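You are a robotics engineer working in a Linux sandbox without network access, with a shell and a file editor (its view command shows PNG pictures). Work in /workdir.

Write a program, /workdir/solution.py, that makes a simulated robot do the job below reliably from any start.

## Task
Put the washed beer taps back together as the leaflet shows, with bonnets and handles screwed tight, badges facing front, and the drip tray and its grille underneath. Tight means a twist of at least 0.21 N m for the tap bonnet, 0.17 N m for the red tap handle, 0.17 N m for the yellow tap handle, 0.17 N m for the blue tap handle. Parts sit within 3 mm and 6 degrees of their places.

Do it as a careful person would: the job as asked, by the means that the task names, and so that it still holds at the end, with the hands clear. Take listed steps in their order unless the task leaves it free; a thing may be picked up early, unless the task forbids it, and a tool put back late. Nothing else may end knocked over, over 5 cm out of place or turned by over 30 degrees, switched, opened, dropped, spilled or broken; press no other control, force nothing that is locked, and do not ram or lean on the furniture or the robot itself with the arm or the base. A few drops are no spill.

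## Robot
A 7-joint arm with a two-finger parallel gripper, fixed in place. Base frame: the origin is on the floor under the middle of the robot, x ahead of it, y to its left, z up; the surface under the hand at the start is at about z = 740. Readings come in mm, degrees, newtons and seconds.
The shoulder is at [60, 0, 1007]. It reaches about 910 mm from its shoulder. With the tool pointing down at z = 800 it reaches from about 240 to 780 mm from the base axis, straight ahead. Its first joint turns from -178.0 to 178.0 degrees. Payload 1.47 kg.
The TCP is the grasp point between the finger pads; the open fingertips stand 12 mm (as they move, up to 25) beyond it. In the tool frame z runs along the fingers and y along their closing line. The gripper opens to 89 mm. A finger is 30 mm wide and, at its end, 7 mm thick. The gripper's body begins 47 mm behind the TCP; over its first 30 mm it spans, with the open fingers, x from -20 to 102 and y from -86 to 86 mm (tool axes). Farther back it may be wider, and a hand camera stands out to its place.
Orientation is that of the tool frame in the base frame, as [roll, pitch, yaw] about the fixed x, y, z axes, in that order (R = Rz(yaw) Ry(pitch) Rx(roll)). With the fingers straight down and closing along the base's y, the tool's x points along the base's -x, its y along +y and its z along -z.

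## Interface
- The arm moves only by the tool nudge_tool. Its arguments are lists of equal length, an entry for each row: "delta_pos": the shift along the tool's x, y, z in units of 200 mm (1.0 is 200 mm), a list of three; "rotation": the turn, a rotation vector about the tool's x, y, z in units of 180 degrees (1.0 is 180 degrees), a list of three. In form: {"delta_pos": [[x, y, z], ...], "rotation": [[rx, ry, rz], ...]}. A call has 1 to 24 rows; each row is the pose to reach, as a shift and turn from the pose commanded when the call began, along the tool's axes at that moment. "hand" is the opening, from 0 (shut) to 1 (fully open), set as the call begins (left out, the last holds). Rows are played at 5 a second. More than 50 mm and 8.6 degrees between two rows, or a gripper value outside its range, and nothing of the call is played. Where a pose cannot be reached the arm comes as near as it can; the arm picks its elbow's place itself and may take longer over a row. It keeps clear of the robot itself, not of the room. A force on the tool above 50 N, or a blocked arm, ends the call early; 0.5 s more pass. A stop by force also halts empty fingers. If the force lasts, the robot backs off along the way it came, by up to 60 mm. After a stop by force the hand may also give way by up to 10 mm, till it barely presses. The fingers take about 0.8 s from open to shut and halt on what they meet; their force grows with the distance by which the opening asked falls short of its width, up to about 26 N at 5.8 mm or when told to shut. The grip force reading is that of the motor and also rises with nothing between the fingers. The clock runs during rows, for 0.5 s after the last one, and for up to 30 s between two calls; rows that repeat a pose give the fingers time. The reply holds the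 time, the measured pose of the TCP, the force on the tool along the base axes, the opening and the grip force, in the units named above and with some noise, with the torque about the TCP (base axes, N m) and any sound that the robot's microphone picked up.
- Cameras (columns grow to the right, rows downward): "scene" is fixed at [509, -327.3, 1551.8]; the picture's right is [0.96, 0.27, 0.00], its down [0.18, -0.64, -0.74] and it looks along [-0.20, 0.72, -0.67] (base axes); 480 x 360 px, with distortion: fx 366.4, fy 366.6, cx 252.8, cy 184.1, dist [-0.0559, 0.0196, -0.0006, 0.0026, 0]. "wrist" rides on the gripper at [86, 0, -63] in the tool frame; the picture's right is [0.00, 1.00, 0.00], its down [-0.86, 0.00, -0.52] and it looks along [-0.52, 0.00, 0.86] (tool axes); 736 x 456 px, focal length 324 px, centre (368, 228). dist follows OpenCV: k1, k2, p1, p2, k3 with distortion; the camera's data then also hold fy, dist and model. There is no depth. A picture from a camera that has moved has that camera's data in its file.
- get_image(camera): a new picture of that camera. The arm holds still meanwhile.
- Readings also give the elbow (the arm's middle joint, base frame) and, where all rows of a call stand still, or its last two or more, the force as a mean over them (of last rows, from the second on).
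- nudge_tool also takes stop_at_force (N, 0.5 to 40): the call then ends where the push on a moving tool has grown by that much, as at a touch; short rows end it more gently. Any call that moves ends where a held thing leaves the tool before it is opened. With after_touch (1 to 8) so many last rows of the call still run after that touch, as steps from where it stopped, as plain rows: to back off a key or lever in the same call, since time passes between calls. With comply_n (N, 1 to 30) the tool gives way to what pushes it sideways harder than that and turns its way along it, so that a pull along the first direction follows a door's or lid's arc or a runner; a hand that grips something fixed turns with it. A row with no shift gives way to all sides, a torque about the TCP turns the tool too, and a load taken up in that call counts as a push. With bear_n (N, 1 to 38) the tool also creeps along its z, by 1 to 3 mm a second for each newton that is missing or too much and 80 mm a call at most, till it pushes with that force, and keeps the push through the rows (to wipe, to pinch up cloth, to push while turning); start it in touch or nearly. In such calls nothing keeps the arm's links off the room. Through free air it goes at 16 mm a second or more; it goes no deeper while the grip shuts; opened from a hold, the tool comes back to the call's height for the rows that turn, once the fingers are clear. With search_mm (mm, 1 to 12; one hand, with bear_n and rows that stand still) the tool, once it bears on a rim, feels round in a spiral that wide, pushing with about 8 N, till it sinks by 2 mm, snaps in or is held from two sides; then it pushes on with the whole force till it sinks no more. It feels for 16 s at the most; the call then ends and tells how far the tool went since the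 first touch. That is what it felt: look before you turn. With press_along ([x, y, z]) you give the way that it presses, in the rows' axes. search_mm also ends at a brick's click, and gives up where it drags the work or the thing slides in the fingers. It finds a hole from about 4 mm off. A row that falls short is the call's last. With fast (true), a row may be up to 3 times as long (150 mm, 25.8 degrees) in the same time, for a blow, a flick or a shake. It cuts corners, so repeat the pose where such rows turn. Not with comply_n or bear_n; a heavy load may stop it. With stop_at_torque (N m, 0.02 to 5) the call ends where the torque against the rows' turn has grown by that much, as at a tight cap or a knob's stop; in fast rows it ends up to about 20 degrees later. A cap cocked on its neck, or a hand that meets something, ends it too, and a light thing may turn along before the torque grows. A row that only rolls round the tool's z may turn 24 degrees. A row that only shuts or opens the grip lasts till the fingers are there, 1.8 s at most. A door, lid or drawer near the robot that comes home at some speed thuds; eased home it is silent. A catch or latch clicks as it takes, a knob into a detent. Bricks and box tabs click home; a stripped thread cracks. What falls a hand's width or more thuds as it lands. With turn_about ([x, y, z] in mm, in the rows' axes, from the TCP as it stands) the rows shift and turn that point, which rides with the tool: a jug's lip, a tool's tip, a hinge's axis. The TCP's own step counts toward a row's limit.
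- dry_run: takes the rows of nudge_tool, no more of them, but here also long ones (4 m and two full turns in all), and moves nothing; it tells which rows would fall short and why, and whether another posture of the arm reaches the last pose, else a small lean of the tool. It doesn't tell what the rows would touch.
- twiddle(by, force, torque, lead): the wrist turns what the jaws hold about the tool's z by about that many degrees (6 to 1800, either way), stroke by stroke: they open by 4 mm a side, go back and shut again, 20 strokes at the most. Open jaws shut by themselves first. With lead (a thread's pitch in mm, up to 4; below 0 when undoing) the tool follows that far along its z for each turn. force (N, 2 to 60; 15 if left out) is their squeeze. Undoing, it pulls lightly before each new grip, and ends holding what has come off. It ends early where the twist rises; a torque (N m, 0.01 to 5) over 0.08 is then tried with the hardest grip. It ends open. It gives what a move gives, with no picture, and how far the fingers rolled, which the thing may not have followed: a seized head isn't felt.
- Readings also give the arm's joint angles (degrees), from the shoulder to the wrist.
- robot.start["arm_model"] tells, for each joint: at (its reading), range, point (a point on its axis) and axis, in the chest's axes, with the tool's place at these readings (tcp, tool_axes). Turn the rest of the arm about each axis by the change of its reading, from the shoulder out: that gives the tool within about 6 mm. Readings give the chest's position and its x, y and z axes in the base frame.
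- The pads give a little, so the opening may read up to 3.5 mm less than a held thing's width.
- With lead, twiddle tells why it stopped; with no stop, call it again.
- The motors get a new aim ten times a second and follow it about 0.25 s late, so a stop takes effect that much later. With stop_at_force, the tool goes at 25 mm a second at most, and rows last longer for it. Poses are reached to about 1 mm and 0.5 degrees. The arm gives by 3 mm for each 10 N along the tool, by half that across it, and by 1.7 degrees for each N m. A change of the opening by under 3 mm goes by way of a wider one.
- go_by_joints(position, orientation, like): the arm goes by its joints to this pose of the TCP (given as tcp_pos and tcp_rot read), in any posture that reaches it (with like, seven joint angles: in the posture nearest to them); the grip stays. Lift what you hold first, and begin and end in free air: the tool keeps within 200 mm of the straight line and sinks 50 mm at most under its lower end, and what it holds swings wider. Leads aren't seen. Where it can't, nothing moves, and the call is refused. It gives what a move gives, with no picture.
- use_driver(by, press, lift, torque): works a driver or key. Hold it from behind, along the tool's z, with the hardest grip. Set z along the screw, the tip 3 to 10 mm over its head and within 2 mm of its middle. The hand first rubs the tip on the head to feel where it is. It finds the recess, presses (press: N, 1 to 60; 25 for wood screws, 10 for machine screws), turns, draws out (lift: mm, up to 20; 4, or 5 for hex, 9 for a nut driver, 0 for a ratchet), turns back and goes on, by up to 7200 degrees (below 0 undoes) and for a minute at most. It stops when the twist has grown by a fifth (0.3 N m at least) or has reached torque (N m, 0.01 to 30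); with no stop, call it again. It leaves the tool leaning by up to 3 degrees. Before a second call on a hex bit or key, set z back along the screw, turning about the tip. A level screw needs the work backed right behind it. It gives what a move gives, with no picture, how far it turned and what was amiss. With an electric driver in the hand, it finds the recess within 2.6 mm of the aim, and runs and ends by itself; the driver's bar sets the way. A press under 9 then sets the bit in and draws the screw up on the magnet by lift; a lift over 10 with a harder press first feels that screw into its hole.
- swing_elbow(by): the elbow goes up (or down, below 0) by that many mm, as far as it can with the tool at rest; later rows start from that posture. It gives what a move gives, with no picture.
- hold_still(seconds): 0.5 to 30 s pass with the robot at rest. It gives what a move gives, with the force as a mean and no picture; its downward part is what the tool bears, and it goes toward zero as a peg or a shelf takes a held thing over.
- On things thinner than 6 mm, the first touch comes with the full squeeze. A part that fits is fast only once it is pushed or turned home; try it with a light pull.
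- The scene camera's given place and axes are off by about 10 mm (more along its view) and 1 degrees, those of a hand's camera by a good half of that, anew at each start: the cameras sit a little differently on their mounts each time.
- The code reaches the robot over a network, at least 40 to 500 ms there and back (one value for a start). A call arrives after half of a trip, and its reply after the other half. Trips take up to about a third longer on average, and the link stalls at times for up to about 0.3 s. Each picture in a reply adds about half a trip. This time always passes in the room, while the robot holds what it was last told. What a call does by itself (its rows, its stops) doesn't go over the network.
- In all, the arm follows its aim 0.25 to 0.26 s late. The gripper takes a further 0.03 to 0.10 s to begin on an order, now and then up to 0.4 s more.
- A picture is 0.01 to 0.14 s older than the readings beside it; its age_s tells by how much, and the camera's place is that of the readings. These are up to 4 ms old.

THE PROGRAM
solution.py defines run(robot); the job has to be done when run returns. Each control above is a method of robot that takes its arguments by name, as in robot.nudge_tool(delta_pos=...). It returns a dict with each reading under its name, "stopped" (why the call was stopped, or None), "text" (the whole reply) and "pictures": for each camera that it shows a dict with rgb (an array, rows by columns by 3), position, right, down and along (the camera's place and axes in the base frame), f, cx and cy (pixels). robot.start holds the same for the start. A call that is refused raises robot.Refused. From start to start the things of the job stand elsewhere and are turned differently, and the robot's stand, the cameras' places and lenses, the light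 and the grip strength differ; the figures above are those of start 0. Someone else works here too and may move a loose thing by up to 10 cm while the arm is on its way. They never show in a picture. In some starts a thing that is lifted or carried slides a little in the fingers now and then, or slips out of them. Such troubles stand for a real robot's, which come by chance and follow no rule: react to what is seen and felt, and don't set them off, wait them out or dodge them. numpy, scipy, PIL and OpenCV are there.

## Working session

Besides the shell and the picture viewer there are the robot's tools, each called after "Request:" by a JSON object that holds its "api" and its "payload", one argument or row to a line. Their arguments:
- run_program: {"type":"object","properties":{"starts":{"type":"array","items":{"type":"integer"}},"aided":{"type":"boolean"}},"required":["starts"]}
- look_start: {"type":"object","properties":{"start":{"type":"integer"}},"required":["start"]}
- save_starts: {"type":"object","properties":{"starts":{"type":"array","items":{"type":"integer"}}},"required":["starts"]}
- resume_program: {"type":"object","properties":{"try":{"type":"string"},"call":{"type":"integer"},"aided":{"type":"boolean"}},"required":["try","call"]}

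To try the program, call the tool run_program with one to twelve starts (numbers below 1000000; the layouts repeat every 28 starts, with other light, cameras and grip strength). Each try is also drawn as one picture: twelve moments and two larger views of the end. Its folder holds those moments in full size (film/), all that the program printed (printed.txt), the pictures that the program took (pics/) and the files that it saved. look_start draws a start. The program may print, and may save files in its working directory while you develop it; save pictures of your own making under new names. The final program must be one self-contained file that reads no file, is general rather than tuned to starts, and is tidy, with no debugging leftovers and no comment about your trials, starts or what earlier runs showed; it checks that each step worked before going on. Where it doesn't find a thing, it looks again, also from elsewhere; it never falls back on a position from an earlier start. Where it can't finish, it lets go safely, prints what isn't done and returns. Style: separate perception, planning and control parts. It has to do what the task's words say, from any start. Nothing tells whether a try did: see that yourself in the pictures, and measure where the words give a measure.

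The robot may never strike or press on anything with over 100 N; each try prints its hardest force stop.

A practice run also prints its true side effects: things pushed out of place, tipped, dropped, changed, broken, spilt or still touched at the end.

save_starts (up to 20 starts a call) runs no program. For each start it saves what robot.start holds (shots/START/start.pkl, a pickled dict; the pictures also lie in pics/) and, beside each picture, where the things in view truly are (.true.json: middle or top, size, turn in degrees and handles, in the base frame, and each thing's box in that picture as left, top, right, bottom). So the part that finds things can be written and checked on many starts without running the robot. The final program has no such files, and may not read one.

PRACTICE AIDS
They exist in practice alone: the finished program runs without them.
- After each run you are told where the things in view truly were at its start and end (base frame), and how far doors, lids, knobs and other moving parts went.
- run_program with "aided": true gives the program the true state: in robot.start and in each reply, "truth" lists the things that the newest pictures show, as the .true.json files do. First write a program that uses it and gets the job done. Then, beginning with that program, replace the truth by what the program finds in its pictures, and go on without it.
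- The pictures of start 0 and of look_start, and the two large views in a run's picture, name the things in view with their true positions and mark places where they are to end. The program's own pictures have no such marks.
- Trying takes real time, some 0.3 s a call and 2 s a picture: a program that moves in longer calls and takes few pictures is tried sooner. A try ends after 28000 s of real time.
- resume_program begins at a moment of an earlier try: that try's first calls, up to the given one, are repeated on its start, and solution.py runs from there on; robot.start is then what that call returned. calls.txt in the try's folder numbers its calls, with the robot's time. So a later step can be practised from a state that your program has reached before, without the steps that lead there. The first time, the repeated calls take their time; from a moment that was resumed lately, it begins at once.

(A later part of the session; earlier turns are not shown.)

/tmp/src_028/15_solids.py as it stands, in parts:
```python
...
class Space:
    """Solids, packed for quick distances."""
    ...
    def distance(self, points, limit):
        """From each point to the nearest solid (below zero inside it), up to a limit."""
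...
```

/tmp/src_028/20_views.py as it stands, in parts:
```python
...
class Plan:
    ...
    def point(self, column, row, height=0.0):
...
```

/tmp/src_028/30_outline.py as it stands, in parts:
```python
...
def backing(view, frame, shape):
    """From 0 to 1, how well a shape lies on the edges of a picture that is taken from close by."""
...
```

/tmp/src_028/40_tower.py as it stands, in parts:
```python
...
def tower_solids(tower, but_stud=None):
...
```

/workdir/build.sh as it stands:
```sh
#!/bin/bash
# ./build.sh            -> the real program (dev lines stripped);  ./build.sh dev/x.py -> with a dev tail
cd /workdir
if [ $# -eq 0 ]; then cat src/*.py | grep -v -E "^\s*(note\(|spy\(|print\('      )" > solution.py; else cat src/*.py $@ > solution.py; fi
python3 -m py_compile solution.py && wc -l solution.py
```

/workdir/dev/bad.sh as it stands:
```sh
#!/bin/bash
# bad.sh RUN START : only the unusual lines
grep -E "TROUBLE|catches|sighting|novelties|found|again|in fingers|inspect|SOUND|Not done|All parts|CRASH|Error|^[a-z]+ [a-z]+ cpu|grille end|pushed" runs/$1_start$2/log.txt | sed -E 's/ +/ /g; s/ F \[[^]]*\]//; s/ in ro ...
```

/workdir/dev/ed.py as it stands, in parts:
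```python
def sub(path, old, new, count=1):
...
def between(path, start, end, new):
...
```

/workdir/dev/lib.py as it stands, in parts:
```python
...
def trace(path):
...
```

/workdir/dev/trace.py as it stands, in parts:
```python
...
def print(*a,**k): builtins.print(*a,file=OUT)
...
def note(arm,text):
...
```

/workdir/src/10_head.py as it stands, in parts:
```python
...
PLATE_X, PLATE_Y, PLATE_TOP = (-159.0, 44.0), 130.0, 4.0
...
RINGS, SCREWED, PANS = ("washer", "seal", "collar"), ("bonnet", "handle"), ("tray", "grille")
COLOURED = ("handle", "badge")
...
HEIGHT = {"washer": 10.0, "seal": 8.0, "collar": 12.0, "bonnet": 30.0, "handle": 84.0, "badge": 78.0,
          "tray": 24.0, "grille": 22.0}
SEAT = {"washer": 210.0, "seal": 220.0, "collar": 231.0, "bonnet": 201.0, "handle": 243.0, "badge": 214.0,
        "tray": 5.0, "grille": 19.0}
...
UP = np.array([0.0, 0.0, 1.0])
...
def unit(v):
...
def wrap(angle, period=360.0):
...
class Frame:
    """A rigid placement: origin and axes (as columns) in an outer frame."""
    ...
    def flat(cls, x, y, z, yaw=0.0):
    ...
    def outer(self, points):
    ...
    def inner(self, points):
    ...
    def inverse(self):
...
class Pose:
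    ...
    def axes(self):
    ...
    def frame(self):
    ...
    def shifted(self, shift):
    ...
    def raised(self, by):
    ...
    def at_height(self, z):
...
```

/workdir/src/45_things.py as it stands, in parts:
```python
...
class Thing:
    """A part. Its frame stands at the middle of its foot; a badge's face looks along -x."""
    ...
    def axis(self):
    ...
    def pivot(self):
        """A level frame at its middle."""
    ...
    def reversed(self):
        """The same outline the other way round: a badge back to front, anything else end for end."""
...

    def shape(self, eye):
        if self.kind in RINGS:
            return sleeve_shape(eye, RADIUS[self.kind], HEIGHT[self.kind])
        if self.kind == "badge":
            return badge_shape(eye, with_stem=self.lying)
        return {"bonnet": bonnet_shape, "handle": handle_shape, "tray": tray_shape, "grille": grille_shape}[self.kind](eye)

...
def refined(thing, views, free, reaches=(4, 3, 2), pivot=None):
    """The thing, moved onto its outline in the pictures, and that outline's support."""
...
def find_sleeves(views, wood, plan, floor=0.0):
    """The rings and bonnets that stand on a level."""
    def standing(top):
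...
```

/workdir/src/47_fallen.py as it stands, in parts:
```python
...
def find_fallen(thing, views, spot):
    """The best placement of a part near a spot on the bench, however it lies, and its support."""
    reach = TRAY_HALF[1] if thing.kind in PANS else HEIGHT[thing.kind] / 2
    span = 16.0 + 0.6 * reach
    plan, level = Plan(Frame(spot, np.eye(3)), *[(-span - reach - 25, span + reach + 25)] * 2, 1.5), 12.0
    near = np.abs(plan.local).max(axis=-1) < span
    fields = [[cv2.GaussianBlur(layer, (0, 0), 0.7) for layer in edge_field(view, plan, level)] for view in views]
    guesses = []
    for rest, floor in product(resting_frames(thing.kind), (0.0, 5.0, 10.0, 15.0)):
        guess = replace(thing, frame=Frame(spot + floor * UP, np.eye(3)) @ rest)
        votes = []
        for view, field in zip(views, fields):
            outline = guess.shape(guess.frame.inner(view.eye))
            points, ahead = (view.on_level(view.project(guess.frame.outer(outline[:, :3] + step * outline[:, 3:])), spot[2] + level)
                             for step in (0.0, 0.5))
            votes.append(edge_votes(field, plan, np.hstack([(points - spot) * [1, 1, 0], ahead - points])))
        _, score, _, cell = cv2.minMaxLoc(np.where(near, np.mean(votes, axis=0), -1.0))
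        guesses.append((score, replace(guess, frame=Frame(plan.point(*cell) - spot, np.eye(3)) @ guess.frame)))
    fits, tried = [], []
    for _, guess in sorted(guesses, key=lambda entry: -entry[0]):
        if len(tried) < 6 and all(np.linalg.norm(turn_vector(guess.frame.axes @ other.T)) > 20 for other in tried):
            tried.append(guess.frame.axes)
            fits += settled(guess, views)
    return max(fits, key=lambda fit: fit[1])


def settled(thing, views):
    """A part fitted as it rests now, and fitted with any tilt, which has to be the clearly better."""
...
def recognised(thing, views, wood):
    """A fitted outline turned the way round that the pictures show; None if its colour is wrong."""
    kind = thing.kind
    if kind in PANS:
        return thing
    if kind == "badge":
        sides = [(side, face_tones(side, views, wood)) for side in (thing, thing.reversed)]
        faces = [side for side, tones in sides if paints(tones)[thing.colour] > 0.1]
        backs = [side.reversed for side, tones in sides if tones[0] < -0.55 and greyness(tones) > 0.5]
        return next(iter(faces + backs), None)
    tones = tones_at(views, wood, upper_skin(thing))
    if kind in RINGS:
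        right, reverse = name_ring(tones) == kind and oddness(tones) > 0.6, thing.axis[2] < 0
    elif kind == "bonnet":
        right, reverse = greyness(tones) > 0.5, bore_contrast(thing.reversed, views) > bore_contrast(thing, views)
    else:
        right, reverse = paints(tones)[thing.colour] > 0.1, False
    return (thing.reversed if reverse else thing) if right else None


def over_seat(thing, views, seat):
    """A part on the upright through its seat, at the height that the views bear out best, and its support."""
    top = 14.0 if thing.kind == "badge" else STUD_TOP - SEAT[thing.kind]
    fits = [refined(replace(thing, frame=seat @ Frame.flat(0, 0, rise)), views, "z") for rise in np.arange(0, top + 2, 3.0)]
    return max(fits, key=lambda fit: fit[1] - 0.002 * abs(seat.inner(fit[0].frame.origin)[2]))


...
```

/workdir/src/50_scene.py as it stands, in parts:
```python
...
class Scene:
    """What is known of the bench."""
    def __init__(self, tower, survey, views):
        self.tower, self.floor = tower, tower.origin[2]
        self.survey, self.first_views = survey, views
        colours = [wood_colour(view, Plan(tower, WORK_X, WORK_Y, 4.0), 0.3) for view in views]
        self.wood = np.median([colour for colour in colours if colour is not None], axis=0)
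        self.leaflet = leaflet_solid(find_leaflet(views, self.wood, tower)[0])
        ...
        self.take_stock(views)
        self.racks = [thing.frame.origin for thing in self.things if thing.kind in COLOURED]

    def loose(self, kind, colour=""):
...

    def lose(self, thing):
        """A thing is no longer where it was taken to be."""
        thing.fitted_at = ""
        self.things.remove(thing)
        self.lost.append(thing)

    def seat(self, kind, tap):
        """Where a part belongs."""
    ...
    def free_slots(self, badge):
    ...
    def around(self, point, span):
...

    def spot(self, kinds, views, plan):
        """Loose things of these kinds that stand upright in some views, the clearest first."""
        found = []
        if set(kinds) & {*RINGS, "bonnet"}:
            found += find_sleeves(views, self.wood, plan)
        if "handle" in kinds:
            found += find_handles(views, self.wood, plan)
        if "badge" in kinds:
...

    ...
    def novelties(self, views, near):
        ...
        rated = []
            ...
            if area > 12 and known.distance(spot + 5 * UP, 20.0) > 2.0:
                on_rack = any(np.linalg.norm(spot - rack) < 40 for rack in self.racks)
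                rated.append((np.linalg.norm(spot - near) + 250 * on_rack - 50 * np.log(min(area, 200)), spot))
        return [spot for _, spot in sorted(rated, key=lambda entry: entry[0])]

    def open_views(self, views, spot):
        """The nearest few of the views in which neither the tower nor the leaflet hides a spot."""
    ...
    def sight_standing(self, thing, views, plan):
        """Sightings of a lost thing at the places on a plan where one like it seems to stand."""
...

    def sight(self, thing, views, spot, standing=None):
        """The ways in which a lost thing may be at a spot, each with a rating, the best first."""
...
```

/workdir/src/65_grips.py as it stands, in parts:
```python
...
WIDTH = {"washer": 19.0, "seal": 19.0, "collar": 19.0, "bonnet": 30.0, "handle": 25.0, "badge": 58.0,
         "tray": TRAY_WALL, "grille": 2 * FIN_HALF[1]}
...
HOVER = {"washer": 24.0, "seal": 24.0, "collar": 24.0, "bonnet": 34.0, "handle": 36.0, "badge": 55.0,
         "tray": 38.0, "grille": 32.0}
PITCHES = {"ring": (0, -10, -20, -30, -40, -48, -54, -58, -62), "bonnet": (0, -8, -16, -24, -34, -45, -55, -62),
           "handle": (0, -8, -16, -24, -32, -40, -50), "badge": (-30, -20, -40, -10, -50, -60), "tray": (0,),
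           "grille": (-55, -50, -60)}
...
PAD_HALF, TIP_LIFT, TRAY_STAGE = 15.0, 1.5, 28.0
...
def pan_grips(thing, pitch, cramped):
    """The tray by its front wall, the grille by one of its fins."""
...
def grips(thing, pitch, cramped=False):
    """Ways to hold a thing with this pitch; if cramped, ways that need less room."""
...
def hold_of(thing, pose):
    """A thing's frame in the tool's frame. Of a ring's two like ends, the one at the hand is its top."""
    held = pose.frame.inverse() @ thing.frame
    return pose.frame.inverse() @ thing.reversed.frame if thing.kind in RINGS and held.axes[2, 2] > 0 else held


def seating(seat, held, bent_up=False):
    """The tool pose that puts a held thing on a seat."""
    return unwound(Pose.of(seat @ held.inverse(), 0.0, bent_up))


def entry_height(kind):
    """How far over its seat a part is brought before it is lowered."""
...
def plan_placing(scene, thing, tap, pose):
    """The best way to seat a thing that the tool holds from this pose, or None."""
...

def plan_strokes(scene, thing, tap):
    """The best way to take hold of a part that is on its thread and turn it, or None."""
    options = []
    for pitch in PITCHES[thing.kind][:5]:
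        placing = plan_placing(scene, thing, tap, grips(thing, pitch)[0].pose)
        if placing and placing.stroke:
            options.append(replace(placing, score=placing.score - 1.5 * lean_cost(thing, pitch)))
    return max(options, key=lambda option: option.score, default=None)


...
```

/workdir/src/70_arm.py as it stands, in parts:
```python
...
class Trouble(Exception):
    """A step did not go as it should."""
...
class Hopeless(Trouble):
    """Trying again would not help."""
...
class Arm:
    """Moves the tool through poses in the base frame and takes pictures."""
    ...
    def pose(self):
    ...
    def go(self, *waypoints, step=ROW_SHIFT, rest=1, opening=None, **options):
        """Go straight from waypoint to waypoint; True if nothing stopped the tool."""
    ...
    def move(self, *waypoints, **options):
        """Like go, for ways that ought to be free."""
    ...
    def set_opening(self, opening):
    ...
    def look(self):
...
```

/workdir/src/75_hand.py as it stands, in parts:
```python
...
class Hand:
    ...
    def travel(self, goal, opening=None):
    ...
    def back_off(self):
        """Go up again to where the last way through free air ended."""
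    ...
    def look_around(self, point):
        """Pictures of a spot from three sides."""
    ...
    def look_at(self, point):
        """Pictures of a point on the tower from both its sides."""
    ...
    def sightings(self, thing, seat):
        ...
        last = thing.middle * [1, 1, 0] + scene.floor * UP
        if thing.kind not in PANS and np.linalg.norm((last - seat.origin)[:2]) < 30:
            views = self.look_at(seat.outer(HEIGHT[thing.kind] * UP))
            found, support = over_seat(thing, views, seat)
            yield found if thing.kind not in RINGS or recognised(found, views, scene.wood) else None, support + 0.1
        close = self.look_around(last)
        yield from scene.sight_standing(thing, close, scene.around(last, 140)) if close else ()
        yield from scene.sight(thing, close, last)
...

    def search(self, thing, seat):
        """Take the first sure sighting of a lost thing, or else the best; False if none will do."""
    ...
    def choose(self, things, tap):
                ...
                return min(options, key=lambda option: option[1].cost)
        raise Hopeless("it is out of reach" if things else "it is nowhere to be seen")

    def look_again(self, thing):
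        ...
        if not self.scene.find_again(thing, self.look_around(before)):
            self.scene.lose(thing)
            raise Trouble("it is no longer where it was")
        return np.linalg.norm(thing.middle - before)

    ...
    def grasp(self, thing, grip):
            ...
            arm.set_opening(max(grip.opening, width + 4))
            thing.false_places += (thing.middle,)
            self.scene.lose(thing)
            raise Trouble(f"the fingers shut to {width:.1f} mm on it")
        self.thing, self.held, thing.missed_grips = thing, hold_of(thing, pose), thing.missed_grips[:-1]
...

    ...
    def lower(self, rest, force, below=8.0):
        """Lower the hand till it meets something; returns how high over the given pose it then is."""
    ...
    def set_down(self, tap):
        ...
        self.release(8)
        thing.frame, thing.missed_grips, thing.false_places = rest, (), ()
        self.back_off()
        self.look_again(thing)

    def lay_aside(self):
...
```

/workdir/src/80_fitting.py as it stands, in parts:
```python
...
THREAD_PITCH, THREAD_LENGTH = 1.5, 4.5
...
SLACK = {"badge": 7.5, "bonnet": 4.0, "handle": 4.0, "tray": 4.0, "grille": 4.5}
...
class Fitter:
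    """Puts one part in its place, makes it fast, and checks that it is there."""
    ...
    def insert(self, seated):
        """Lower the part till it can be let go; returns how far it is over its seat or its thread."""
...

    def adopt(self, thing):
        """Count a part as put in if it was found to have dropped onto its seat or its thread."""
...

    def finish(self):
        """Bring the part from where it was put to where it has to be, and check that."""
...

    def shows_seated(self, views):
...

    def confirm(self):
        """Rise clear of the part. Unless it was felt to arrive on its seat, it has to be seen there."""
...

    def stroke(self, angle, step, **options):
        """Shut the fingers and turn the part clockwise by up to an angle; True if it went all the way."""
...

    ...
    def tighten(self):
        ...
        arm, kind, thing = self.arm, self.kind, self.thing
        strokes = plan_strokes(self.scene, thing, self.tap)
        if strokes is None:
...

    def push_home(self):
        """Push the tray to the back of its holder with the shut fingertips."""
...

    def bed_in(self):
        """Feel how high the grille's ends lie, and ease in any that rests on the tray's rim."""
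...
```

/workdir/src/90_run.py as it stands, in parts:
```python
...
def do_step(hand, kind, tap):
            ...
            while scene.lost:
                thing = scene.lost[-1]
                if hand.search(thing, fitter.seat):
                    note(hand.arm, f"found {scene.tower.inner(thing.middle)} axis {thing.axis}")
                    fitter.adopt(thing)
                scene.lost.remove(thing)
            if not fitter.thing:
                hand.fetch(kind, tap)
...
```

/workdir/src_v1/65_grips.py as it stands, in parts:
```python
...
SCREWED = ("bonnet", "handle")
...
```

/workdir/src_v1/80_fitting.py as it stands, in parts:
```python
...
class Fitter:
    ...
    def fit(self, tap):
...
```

```bash
cd /workdir; cat dev/p37.py; sed -n 30,84p src/40_tower.py; grep -l "sighting" runs/0[23]*/log.txt | tr '\n' ' '
```

```text
import sys; sys.path.insert(0,'dev')
from lib import *
import lib,builtins
from p20 import groups
lib.print=lambda *a,**k:None
for s in sys.argv[1:]:
    V,T,w=trace(f'027_start{s}'); G=groups(V); ref=G[0][1][-10:]
    sc=Scene(T,None,ref); 
    for i,(tag,g) in enumerate(G):
        if not tag.startswith('close'): continue
        name=tag[6:]; kind=name.split()[-1]; close=g; g=G[i-1][1]
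        c=np.mean([v.tool.origin for v in close],axis=0)
        ts=[t for v in close+g for t in v.e['truth'] if kind in t['name']]
        t=min(ts,key=lambda t:np.linalg.norm((t['centre']-c)[:2]))
        spot=np.array([*t['centre'][:2],T.origin[2]])+[6,-5,0]
        th=Thing(kind,T,name[:-len(kind)].strip()); t0=time.time()
        def f(L): return [(None,round(r,2)) if x is None else (round(float(np.linalg.norm(x.middle-t['centre'])),1),int(np.degrees(np.arccos(np.clip(x.axis[2],-1,1)))),round(r,2)) for x,r in L]
        st=[(x,r) for x,r in sc.sight_standing(th,close,sc.around(spot,60))]
        fa=list(sc.sight_fallen(th,g+close,spot))
        fa2=list(sc.sight_fallen(th,g+close,spot+[50,-70,0]))
        builtins.print(s,name,T.inner(t['centre']).round(),t['tilt'],'stand',f(st),'fallen',f(fa),'off',f(fa2),f'{time.time()-t0:.0f}s',flush=True)

def tower_solids(tower, but_stud=None):
    solids = [Solid.block(PLATE_X, (-PLATE_Y, PLATE_Y), (0, PLATE_TOP + 0.5)),
              Solid.block(RAIL_X, (-RAIL_Y[1], RAIL_Y[1]), (0, RAIL_TOP)),
              Solid.rod((0, 0, 0), (0, 0, 14), 40.0), Solid.rod((0, 0, 0), (0, 0, BAR_HEIGHT), COLUMN_RADIUS),
              Solid.rod((0, -BAR_HALF, BAR_HEIGHT), (0, BAR_HALF, BAR_HEIGHT), BAR_RADIUS)]
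    for side in (-1, 1):
        solids.append(Solid.block((PLATE_X[0], RAIL_X[1]), (side * RAIL_Y[0], side * (RAIL_Y[1] + 4)), (0, RAIL_TOP)))
    for tap, y in TAP_Y.items():
        half_x, half_y = SOCKET_HALF
        solids += [Solid.block((-half_x, half_x), (y - half_y, y + half_y), (BAR_HEIGHT, SOCKET_TOP)),
                   Solid.rod((0, y, BAR_HEIGHT), (-40, y, BAR_HEIGHT), 17.0),
                   Solid.rod((0, y, BAR_HEIGHT), (STUD_X - 16, y, BAR_HEIGHT), 13.0),
                   Solid.rod((STUD_X - 8, y, BAR_HEIGHT), (SPOUT_X, y, SPOUT_HEIGHT + 16), 9.0),
                   Solid.rod((SPOUT_X, y, SPOUT_HEIGHT), (SPOUT_X, y, SPOUT_HEIGHT + 22), 8.0)]
        if tap != but_stud:
            solids += [Solid.rod((STUD_X, y, BAR_HEIGHT), (STUD_X, y, NECK_TOP), 10.0),
                       Solid.rod((STUD_X, y, NECK_TOP), (STUD_X, y, STUD_TOP), STUD_RADIUS)]
    return [solid.within(tower) for solid in solids]


def find_tower(view, near=None):
    """A first placement of the tower, from its grey plate and black tray rails, and its score."""
    if near is None:
        plan, yaws = Plan(Frame.flat(0, 0, NOMINAL_BENCH_Z), (-100, 950), (-900, 900), 5.0), range(-90, 91, 5)
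    else:
        plan, yaws = Plan(near, (-330, 90), (-260, 260), 2.0), np.arange(-5, 5.1, 1.0)
    wood = wood_colour(view, plan, 0.1)
    if wood is None:
        return near, 0.0
    tones, seen = plan.draw(view, against_wood(cv2.GaussianBlur(view.rgb, (0, 0), 1.0), wood), 9.0)
    (front, back), side, (inner, outer) = PLATE_X, PLATE_Y, RAIL_Y
    patches = [(0, 1.0, [(front + 6, back - 12, 6 - side, side - 6)]),
               (0, -0.5, [(front, back, side + 8, side + 22)]),
               (0, -0.5, [(front, back, -side - 22, -side - 8)]),
               (0, -0.3, [(front - 16, front - 6, -side, side)]),
               (1, 0.7, [(RAIL_X[0] - 3, RAIL_X[1] + 3, -outer, outer)]),
               (1, 0.7, [(front + 10, RAIL_X[0], inner, outer), (front + 10, RAIL_X[0], -outer, -inner)]),
               (1, -0.7, [(front + 8, RAIL_X[0] - 14, 14 - inner, inner - 14)])]
    return match_patches(plan, [greyness(tones), dark_lines(tones, int(35 / plan.step))], seen, patches, yaws)


def refine_tower(views, rough):
    """The tower's exact frame and the support of its outline, from calibrated views."""
    best = (rough, 0.0)
    for view in views:
        start, score = find_tower(view, rough)
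        if score > 0.6:
            start, _ = fit_shape(views, start, tower_shape, "xyc", reaches=(8, 6, 4))
            best = max(best, fit_shape(views, start, tower_shape, "xyzc", reaches=(4, 3, 2, 2)), key=lambda fit: fit[1])
        if best[1] > 0.6:
            break
    return best


runs/032_start1/log.txt runs/032_start112/log.txt runs/032_start124/log.txt runs/032_start135/log.txt runs/032_start138/log.txt runs/032_start21/log.txt runs/032_start4/log.txt 
```

```bash
cd /workdir; cat > /tmp/e2.py <<'EOF'
exec(open('dev/ed.py').read())
# things
sub('45_things.py','''    def shape(self, eye):
        if self.kind in RINGS:
            return sleeve''','''    def pointing(self, way):
        """The same, turned about its middle till its axis points this way."""
        turn = Frame(np.zeros(3), Rotation.align_vectors([way], [self.axis])[0].as_matrix())
        return replace(self, frame=self.pivot @ turn @ self.pivot.inverse() @ self.frame)

    def shape(self, eye):
        if self.kind in RINGS:
            return sleeve''')
sub('65_grips.py','''    """A thing's frame in the tool's frame. Of a ring's two like ends, the one at the hand is its top."""
    held = pose.frame.inverse() @ thing.frame
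    return pose.frame.inverse() @ thing.reversed.frame if thing.kind in RINGS and held.axes[2, 2] > 0 else held
''','''    """A thing's frame in the tool's frame.

    The pads square a round thing. Of a ring's two like ends, the one at the hand is its top.
    """
    held = replace(thing, frame=pose.frame.inverse() @ thing.frame)
    if thing.kind in RINGS + SCREWED:
        held = held.pointing(held.axis * [1, 0, 1])
    return (held.reversed if thing.kind in RINGS and held.axis[2] > 0 else held).frame
''')
sub('65_grips.py','''def plan_strokes(scene, thing, tap):
    """The best way to take hold of a part that is on its thread and turn it, or None."""
    options = []
    for pitch in PITCHES[thing.kind][:5]:
        placing = plan_placing(scene, thing, tap, grips(thing, pitch)[0].pose)
        if placing and placing.stroke:
''','''def plan_regrip(scene, thing, tap):
    """The best way to take hold of a part that is on its stud, and to turn it if it is screwed; or None."""
    options = []
    for pitch in PITCHES["ring"][:2] if thing.kind in RINGS else PITCHES[thing.kind][:5]:
        placing = plan_placing(scene, thing, tap, grips(thing, pitch)[0].pose)
        if placing and (placing.stroke or thing.kind in RINGS):
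''')
# fallen
sub('47_fallen.py','''    """The best placement of a part near a spot on the bench, however it lies, and its support."""''','''    """Likely placements of a part near a spot on the bench, however it lies, each with its support."""''')
sub('47_fallen.py','''            fits += settled(guess, views)
    return max(fits, key=lambda fit: fit[1])''','''            fits += settled(guess, views)
    return fits''')
sub('47_fallen.py','''        return next(iter(faces + backs), None)''','''        edge_on = not thing.lying and not any(tones.any() for _, tones in sides)
        return next(iter(faces + backs), thing if edge_on else None)''')
sub('47_fallen.py','''    """A part on the upright through its seat,''','''    """A badge or a screwed part on the upright through its seat,''')
sub('47_fallen.py','''    """A badge or a screwed part on the upright through its seat, at the height that the views bear out best, and its support."""''','''    """A part on the upright through its seat, at the height that the views bear out best, and its support."""''')
# scene
sub('50_scene.py','''        self.racks = [thing.frame.origin for thing in self.things if thing.kind in COLOURED]
''','''        self.first_things = [copy(thing) for thing in self.things]
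''')
sub('50_scene.py','''                on_rack = any(np.linalg.norm(spot - rack) < 40 for rack in self.racks)
''','''                on_rack = any(np.linalg.norm(spot - first.frame.origin) < 40 for first in self.first_things if first.kind in COLOURED)
''')
sub('50_scene.py','''            found += find_sleeves(views, self.wood, plan)
''','''            found += find_sleeves(views, self.wood, plan)
            found += [fit for fit in find_sleeves(views, self.wood, plan, SEAT["tray"]) if self.on_plate(fit[0])] if self.lost else []
''')
sub('50_scene.py','''    def spot(self, kinds, views, plan):''','''    def on_plate(self, thing):
        x, y, _ = self.tower.inner(thing.middle)
        return PLATE_X[0] < x < PLATE_X[1] and abs(y) < PLATE_Y

    def spot(self, kinds, views, plan):''')
between('50_scene.py','''    def sight(self, thing, views, spot, standing=None):''',None,'''    def doubt(self, found):
        """What speaks against a sighting: it cuts into something, or its outline was there all along."""
        balls = np.vstack([solid.balls(3.0) for solid in found.solids])
        gaps = np.minimum(Space(tower_solids(self.tower)).distance(balls[:, :3], 10.0), balls[:, 2] - self.floor) - balls[:, 3]
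        if gaps.min() < -4.0:
            return 0.5
        views = self.open_views(self.first_views, found.middle)
        if not views or any(first.kind == found.kind and np.linalg.norm(first.middle - found.middle) < 15 for first in self.first_things):
            return 0.0
        return max(np.median([backing(view, found.frame, found.shape) for view in views]) - 0.4, 0.0)

    def sight(self, thing, views, spot, standing=None):
        """The ways in which a lost thing may be at a spot, each with a rating, the best first."""
        views = self.open_views(views, spot)
        if len(views) < 2:
            return
        slots = [slot @ Frame.flat(0, 0, 0, 180 * (abs(wrap(slot.yaw - thing.frame.yaw)) > 90))
                 for slot in self.free_slots(thing) if thing.kind == "badge" and np.linalg.norm(slot.origin - spot) < 50]
        fallen = [(found, support - self.doubt(found)) for found, support in find_fallen(thing, views, spot)]
        fits = [max(fallen, key=lambda fit: fit[1])]
        fits += [fit for slot in slots for fit in settled(replace(thing, frame=slot), views)]
        if standing:
            found, support = refined(standing, views, standing.freedom + "z", pivot=standing.pivot)
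            fits.append((found, support + 0.1 * (not slots) - self.doubt(found)))
        for found, support in sorted(fits, key=lambda fit: -fit[1]):
            yield recognised(found, views, self.wood), support + 0.12 * (thing.kind in PANS + ("badge",))


''')
sub('50_scene.py','''    def lose(self, thing):
        """A thing is no longer where it was taken to be."""
        thing.fitted_at = ""
''','''    def lose(self, thing, checked=False):
        """A thing is no longer where it was taken to be; if that was checked, the place stays in doubt."""
        thing.fitted_at = ""
        thing.false_places += (thing.middle,) * checked
''')
# hand
sub('75_hand.py','''        if thing.kind not in PANS and np.linalg.norm((last - seat.origin)[:2]) < 30:
            views = self.look_at(seat.outer(HEIGHT[thing.kind] * UP))
            found, support = over_seat(thing, views, seat)
            yield found if thing.kind not in RINGS or recognised(found, views, scene.wood) else None, support + 0.1
        close = self.look_around(last)
''','''        over = thing.kind not in PANS and np.linalg.norm((last - seat.origin)[:2]) < 30
        close = self.look_at(seat.outer(HEIGHT[thing.kind] * UP)) if over else []
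        if over and thing.kind not in RINGS:
            found, support = over_seat(thing, close, seat)
            yield found, support + 0.1
        close += self.look_around(last)
''')
sub('75_hand.py','''        raise Hopeless("it is out of reach" if things else "it is nowhere to be seen")
''','''        doubtful = [thing for thing in things if not thing.false_places]
        for thing in doubtful:
            self.scene.lose(thing, checked=True)
        raise (Trouble if doubtful else Hopeless)("it is out of reach" if things else "it is nowhere to be seen")
''')
sub('75_hand.py','''            self.scene.lose(thing)
            raise Trouble("it is no longer where it was")''','''            self.scene.lose(thing, checked=bool(thing.false_places or thing.lying))
            raise Trouble("it is no longer where it was")''')
sub('75_hand.py','''            thing.false_places += (thing.middle,)
            self.scene.lose(thing)
''','''            self.scene.lose(thing, checked=True)
''')
sub('75_hand.py','''        thing.frame, thing.missed_grips, thing.false_places = rest, (), ()
''','''        thing.frame, thing.missed_grips, thing.false_places = rest, (), ()
        if not thing.lying:
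            thing.frame = thing.pointing(thing.axis * UP).frame
''')
# fitter
between('80_fitting.py','''    def adopt(self, thing):''','''    def finish(self):''','''    def find(self, thing):
        """Search for a lost thing. It counts as put in if it has dropped onto its seat or its thread."""
        mine = thing.kind == self.kind
        if mine and self.kind in RINGS and np.hypot(*self.seat.inner(thing.middle)[:2]) < 15 and self.feels_seated():
            self.scene.things.append(thing)
        elif self.hand.search(thing, self.seat):
            *aside, height = self.seat.inner(thing.frame.origin)
            note(self.arm, f"found {self.scene.tower.inner(thing.middle)} axis {thing.axis}")
            if not mine or np.hypot(*aside) > 2.0 or abs(height) > 2.5 + THREAD_LENGTH * (self.kind in SCREWED):
                return
        else:
            return
        thing.frame, thing.fitted_at, self.felt_home = self.seat, self.tap, self.kind not in SCREWED

''')
between('80_fitting.py','''    def confirm(self):''','''    def stroke(self''','''    def feels_seated(self):
        """Shut the fingers round the stud just over a ring's seat; True if the ring is between them."""
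        arm, opening = self.arm, WIDTH[self.kind] + 8
        regrip = plan_regrip(self.scene, self.thing or Thing(self.kind, self.seat), self.tap)
        if regrip is None:
            return False
        self.hand.back_off()
        self.hand.travel(regrip.pose.raised(entry_height(self.kind)), opening)
        width = arm.set_opening(0.0) if self.hand.lower(regrip.pose.raised(1.5), 5, below=0.0) < 3.0 else 0.0
        note(arm, f"inspect by pinch {width:.1f}")
        arm.set_opening(opening)
        self.hand.back_off()
        return abs(width - WIDTH[self.kind]) < 3.0

    def confirm(self):
        """Rise clear of the part. Unless it was felt to arrive on its seat, it has to be found there."""
        arm, kind = self.arm, self.kind
        if np.linalg.norm(arm.aim.point - self.thing.middle) < 50:
            arm.move(arm.aim.raised(55 if kind == "badge" else entry_height(kind)), step=20.0)
        if self.felt_home:
            return
        if not (self.feels_seated() if kind in RINGS else self.shows_seated([arm.look()])
                or self.shows_seated(self.hand.look_at(self.seat.outer(HEIGHT[kind] * UP)))):
            self.scene.lose(self.thing)
            raise Trouble("it is not in its place")

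''')
sub('80_fitting.py','plan_strokes','plan_regrip')
between('80_fitting.py','''    def bed_in(self):''',None,'''    def touch(self, pose):
        """Lower the open fingers onto the grille on both sides of a fin; returns how high it lies there."""
        arm, hand = self.arm, self.hand
        if np.linalg.norm(pose.point - arm.aim.point) > 40:
            hand.back_off()
            hand.travel(pose.raised(HOVER["grille"]), WIDTH["grille"] + 9)
        else:
            arm.move(arm.aim.raised(7.0), pose.at_height(arm.aim.point[2] + 7.0), step=6.0)
        height = hand.lower(pose, 3)
        note(arm, f"grille end at {height:.1f}")
        return height

    def slide(self, shift):
        """Take the grille by the fin that is between the fingers and move it a little."""
        try:
            if self.arm.set_opening(0.0) > WIDTH["grille"] / 2:
                self.arm.go(self.arm.aim.shifted(shift), step=1.5, stop_at_force=6)
        finally:
            self.arm.set_opening(WIDTH["grille"] + 9)

    def bed_in(self):
        """Feel how the grille lies, and slide it downhill for as long as an edge rests on the tray's rim."""
        arm, back, pulled = self.arm, self.seat.axes[:, 0], False
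        ends = [grip.pose.raised(-TIP_LIFT) for grip in pan_grips(self.thing, arm.aim.pitch if arm.aim.bent_up else -55, False)]
        for _ in range(7):
            ends.sort(key=lambda end: np.linalg.norm(end.point - arm.aim.point))
            heights = [self.touch(end) for end in ends]
            if min(heights) < -2.5 or max(heights) > 15.0:
                break
            if max(heights) < SLACK["grille"]:
                self.hand.back_off()
                return Fitter(self.hand, "tray", self.tap).push_home() if pulled else None
            low, high = (ends[index] for index in np.argsort(heights))
            slope = self.touch(high.shifted(-22 * back)) - self.touch(high)
            across = 2.5 * np.sign(slope) * (abs(slope) > 1.2)
            along = 1.5 * unit(low.point - high.point) * (np.ptp(heights) > 4.0)
            self.slide(across * back + along)
            ends, pulled = [end.shifted(along) for end in ends], pulled or across < 0
        self.scene.lose(self.thing)
        raise Trouble("it does not lie level in the tray")


''')
sub('90_run.py','''                if hand.search(thing, fitter.seat):
                    note(hand.arm, f"found {scene.tower.inner(thing.middle)} axis {thing.axis}")
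                    fitter.adopt(thing)
                scene.lost.remove(thing)
''','''                fitter.find(thing)
                scene.lost.remove(thing)
''')
sub('90_run.py','''                thing = scene.lost[-1]
                fitter.find(thing)
                scene.lost.remove(thing)
''','''                fitter.find(scene.lost[-1])
                scene.lost.pop()
''')
EOF
python3 /tmp/e2.py; sed -i 's/plan_strokes/plan_regrip/' dev/p14.py; ./build.sh; grep -n "racks\|adopt\|plan_strokes" src/*.py; dev/bad.sh 032 135 170 | head -30
```

```text
2586 solution.py
badge blue cpu 44
 [24] 157s TROUBLE the fingers met something on their way down to it at [-275.4 302.1 71.5] w 68.3 0.1 
 sighting None 0.82
 sighting None 0.72
 sighting None 0.48
 sighting (([-266.9, 292.3, 51.9]), ([0.7, 0.7, 0.3]), True) 0.94
 [38] 223s found [-266.9 292.3 51.9] axis [0.7 0.7 0.3] w 88.7 0.0 
badge blue cpu 73
 [38] 223s TROUBLE it is out of reach at [-197.1 -160.2 327.7] w 88.7 0.0 
bonnet blue cpu 81
 again [-0.3 2. 0. ] 0.10
 [49] 343s TROUBLE it is no longer where it was at [-131.6 -283.3 183.9] w 88.9 0.1 
 sighting (([-124.9, -348.5, 14.7]), ([0., 0., 1.]), True) 0.72
 [53] 357s found [-124.9 -348.5 14.7] axis [0. 0. 1.] w 88.9 0.1 
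tray holder cpu 128
 again [-0.1 0. 0. ] 0.58
 [105] 1247s pushed [-167.6 -0.6 35.8] w 0.1 17.8
grille holder cpu 130
 [108] 1284s grille end at 1.2 w 14.1 0.0
 [108] 1294s grille end at 1.2 w 14.1 0.0
Not done: the badge (blue), because it is out of reach.
```

```bash
cd /workdir; cat > dev/p41.py <<'EOF'
import sys; sys.path.insert(0,'dev')
from lib import *
def f(L,T): return [(None,round(r,2)) if x is None else (T.inner(x.middle).round(),x.axis.round(1),round(r,2)) for x,r in L]
V,T,wood=trace('032_start4')
S=Scene(T,[],V[1:11]); th=min(S.loose('washer'),key=lambda t:np.linalg.norm(T.inner(t.middle)-[-211,-298,5])); S.lose(th)
last=T.outer((-71,-77,0)); t0=time.time()
print(f(S.sight_standing(th,V[19:24],S.around(last,140)),T),time.time()-t0)
print(f(S.sight(th,V[19:24],last),T),time.time()-t0)
V,T,wood=trace('032_start135')
S=Scene(T,[],V[1:11]); th=S.loose('badge','blue')[0]; S.lose(th); last=th.middle*[1,1,0]+S.floor*UP; print(T.inner(th.middle))
print(f(S.sight_standing(th,V[24:27],S.around(last,140)),T))
print(f(S.sight(th,V[24:27],last),T))
EOF
python3 dev/p41.py; sed -i 's/sc.sight_fallen/sc.sight/g; s/sc=Scene(T,None,ref); /sc=Scene(T,None,ref); sc.lost=[1]; sc.things=[]/' dev/p37.py; ls runs | grep 027
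```

```text
[(array([-140.,  -86.,   11.]), array([0., 0., 1.]), 1.09), (array([-140.,  -86.,   11.]), array([0., 0., 1.]), 0.99), (array([-140.,  -86.,   11.]), array([0., 0., 1.]), 1.09), (array([-140.,  -86.,   11.]), array([0., 0., 1.]), 0.99)] 11.884955406188965
[(array([-69., -97.,  14.]), array([0., 0., 1.]), 0.31)] 17.129419088363647
[-267.28  301.18   45.  ]
[]
[(None, 0.83), (array([-267.,  301.,   44.]), array([0., 0., 1.]), 0.7), (None, 0.48)]
027_start112
027_start115
027_start118
027_start121
027_start124
027_start127
027_start133
027_start136
```

```bash
cd /workdir
./build.sh dev/trace.py; (nohup python3 dev/p14.py > /tmp/p14.out 2>&1 &)
```

```text
2674 solution.py
```

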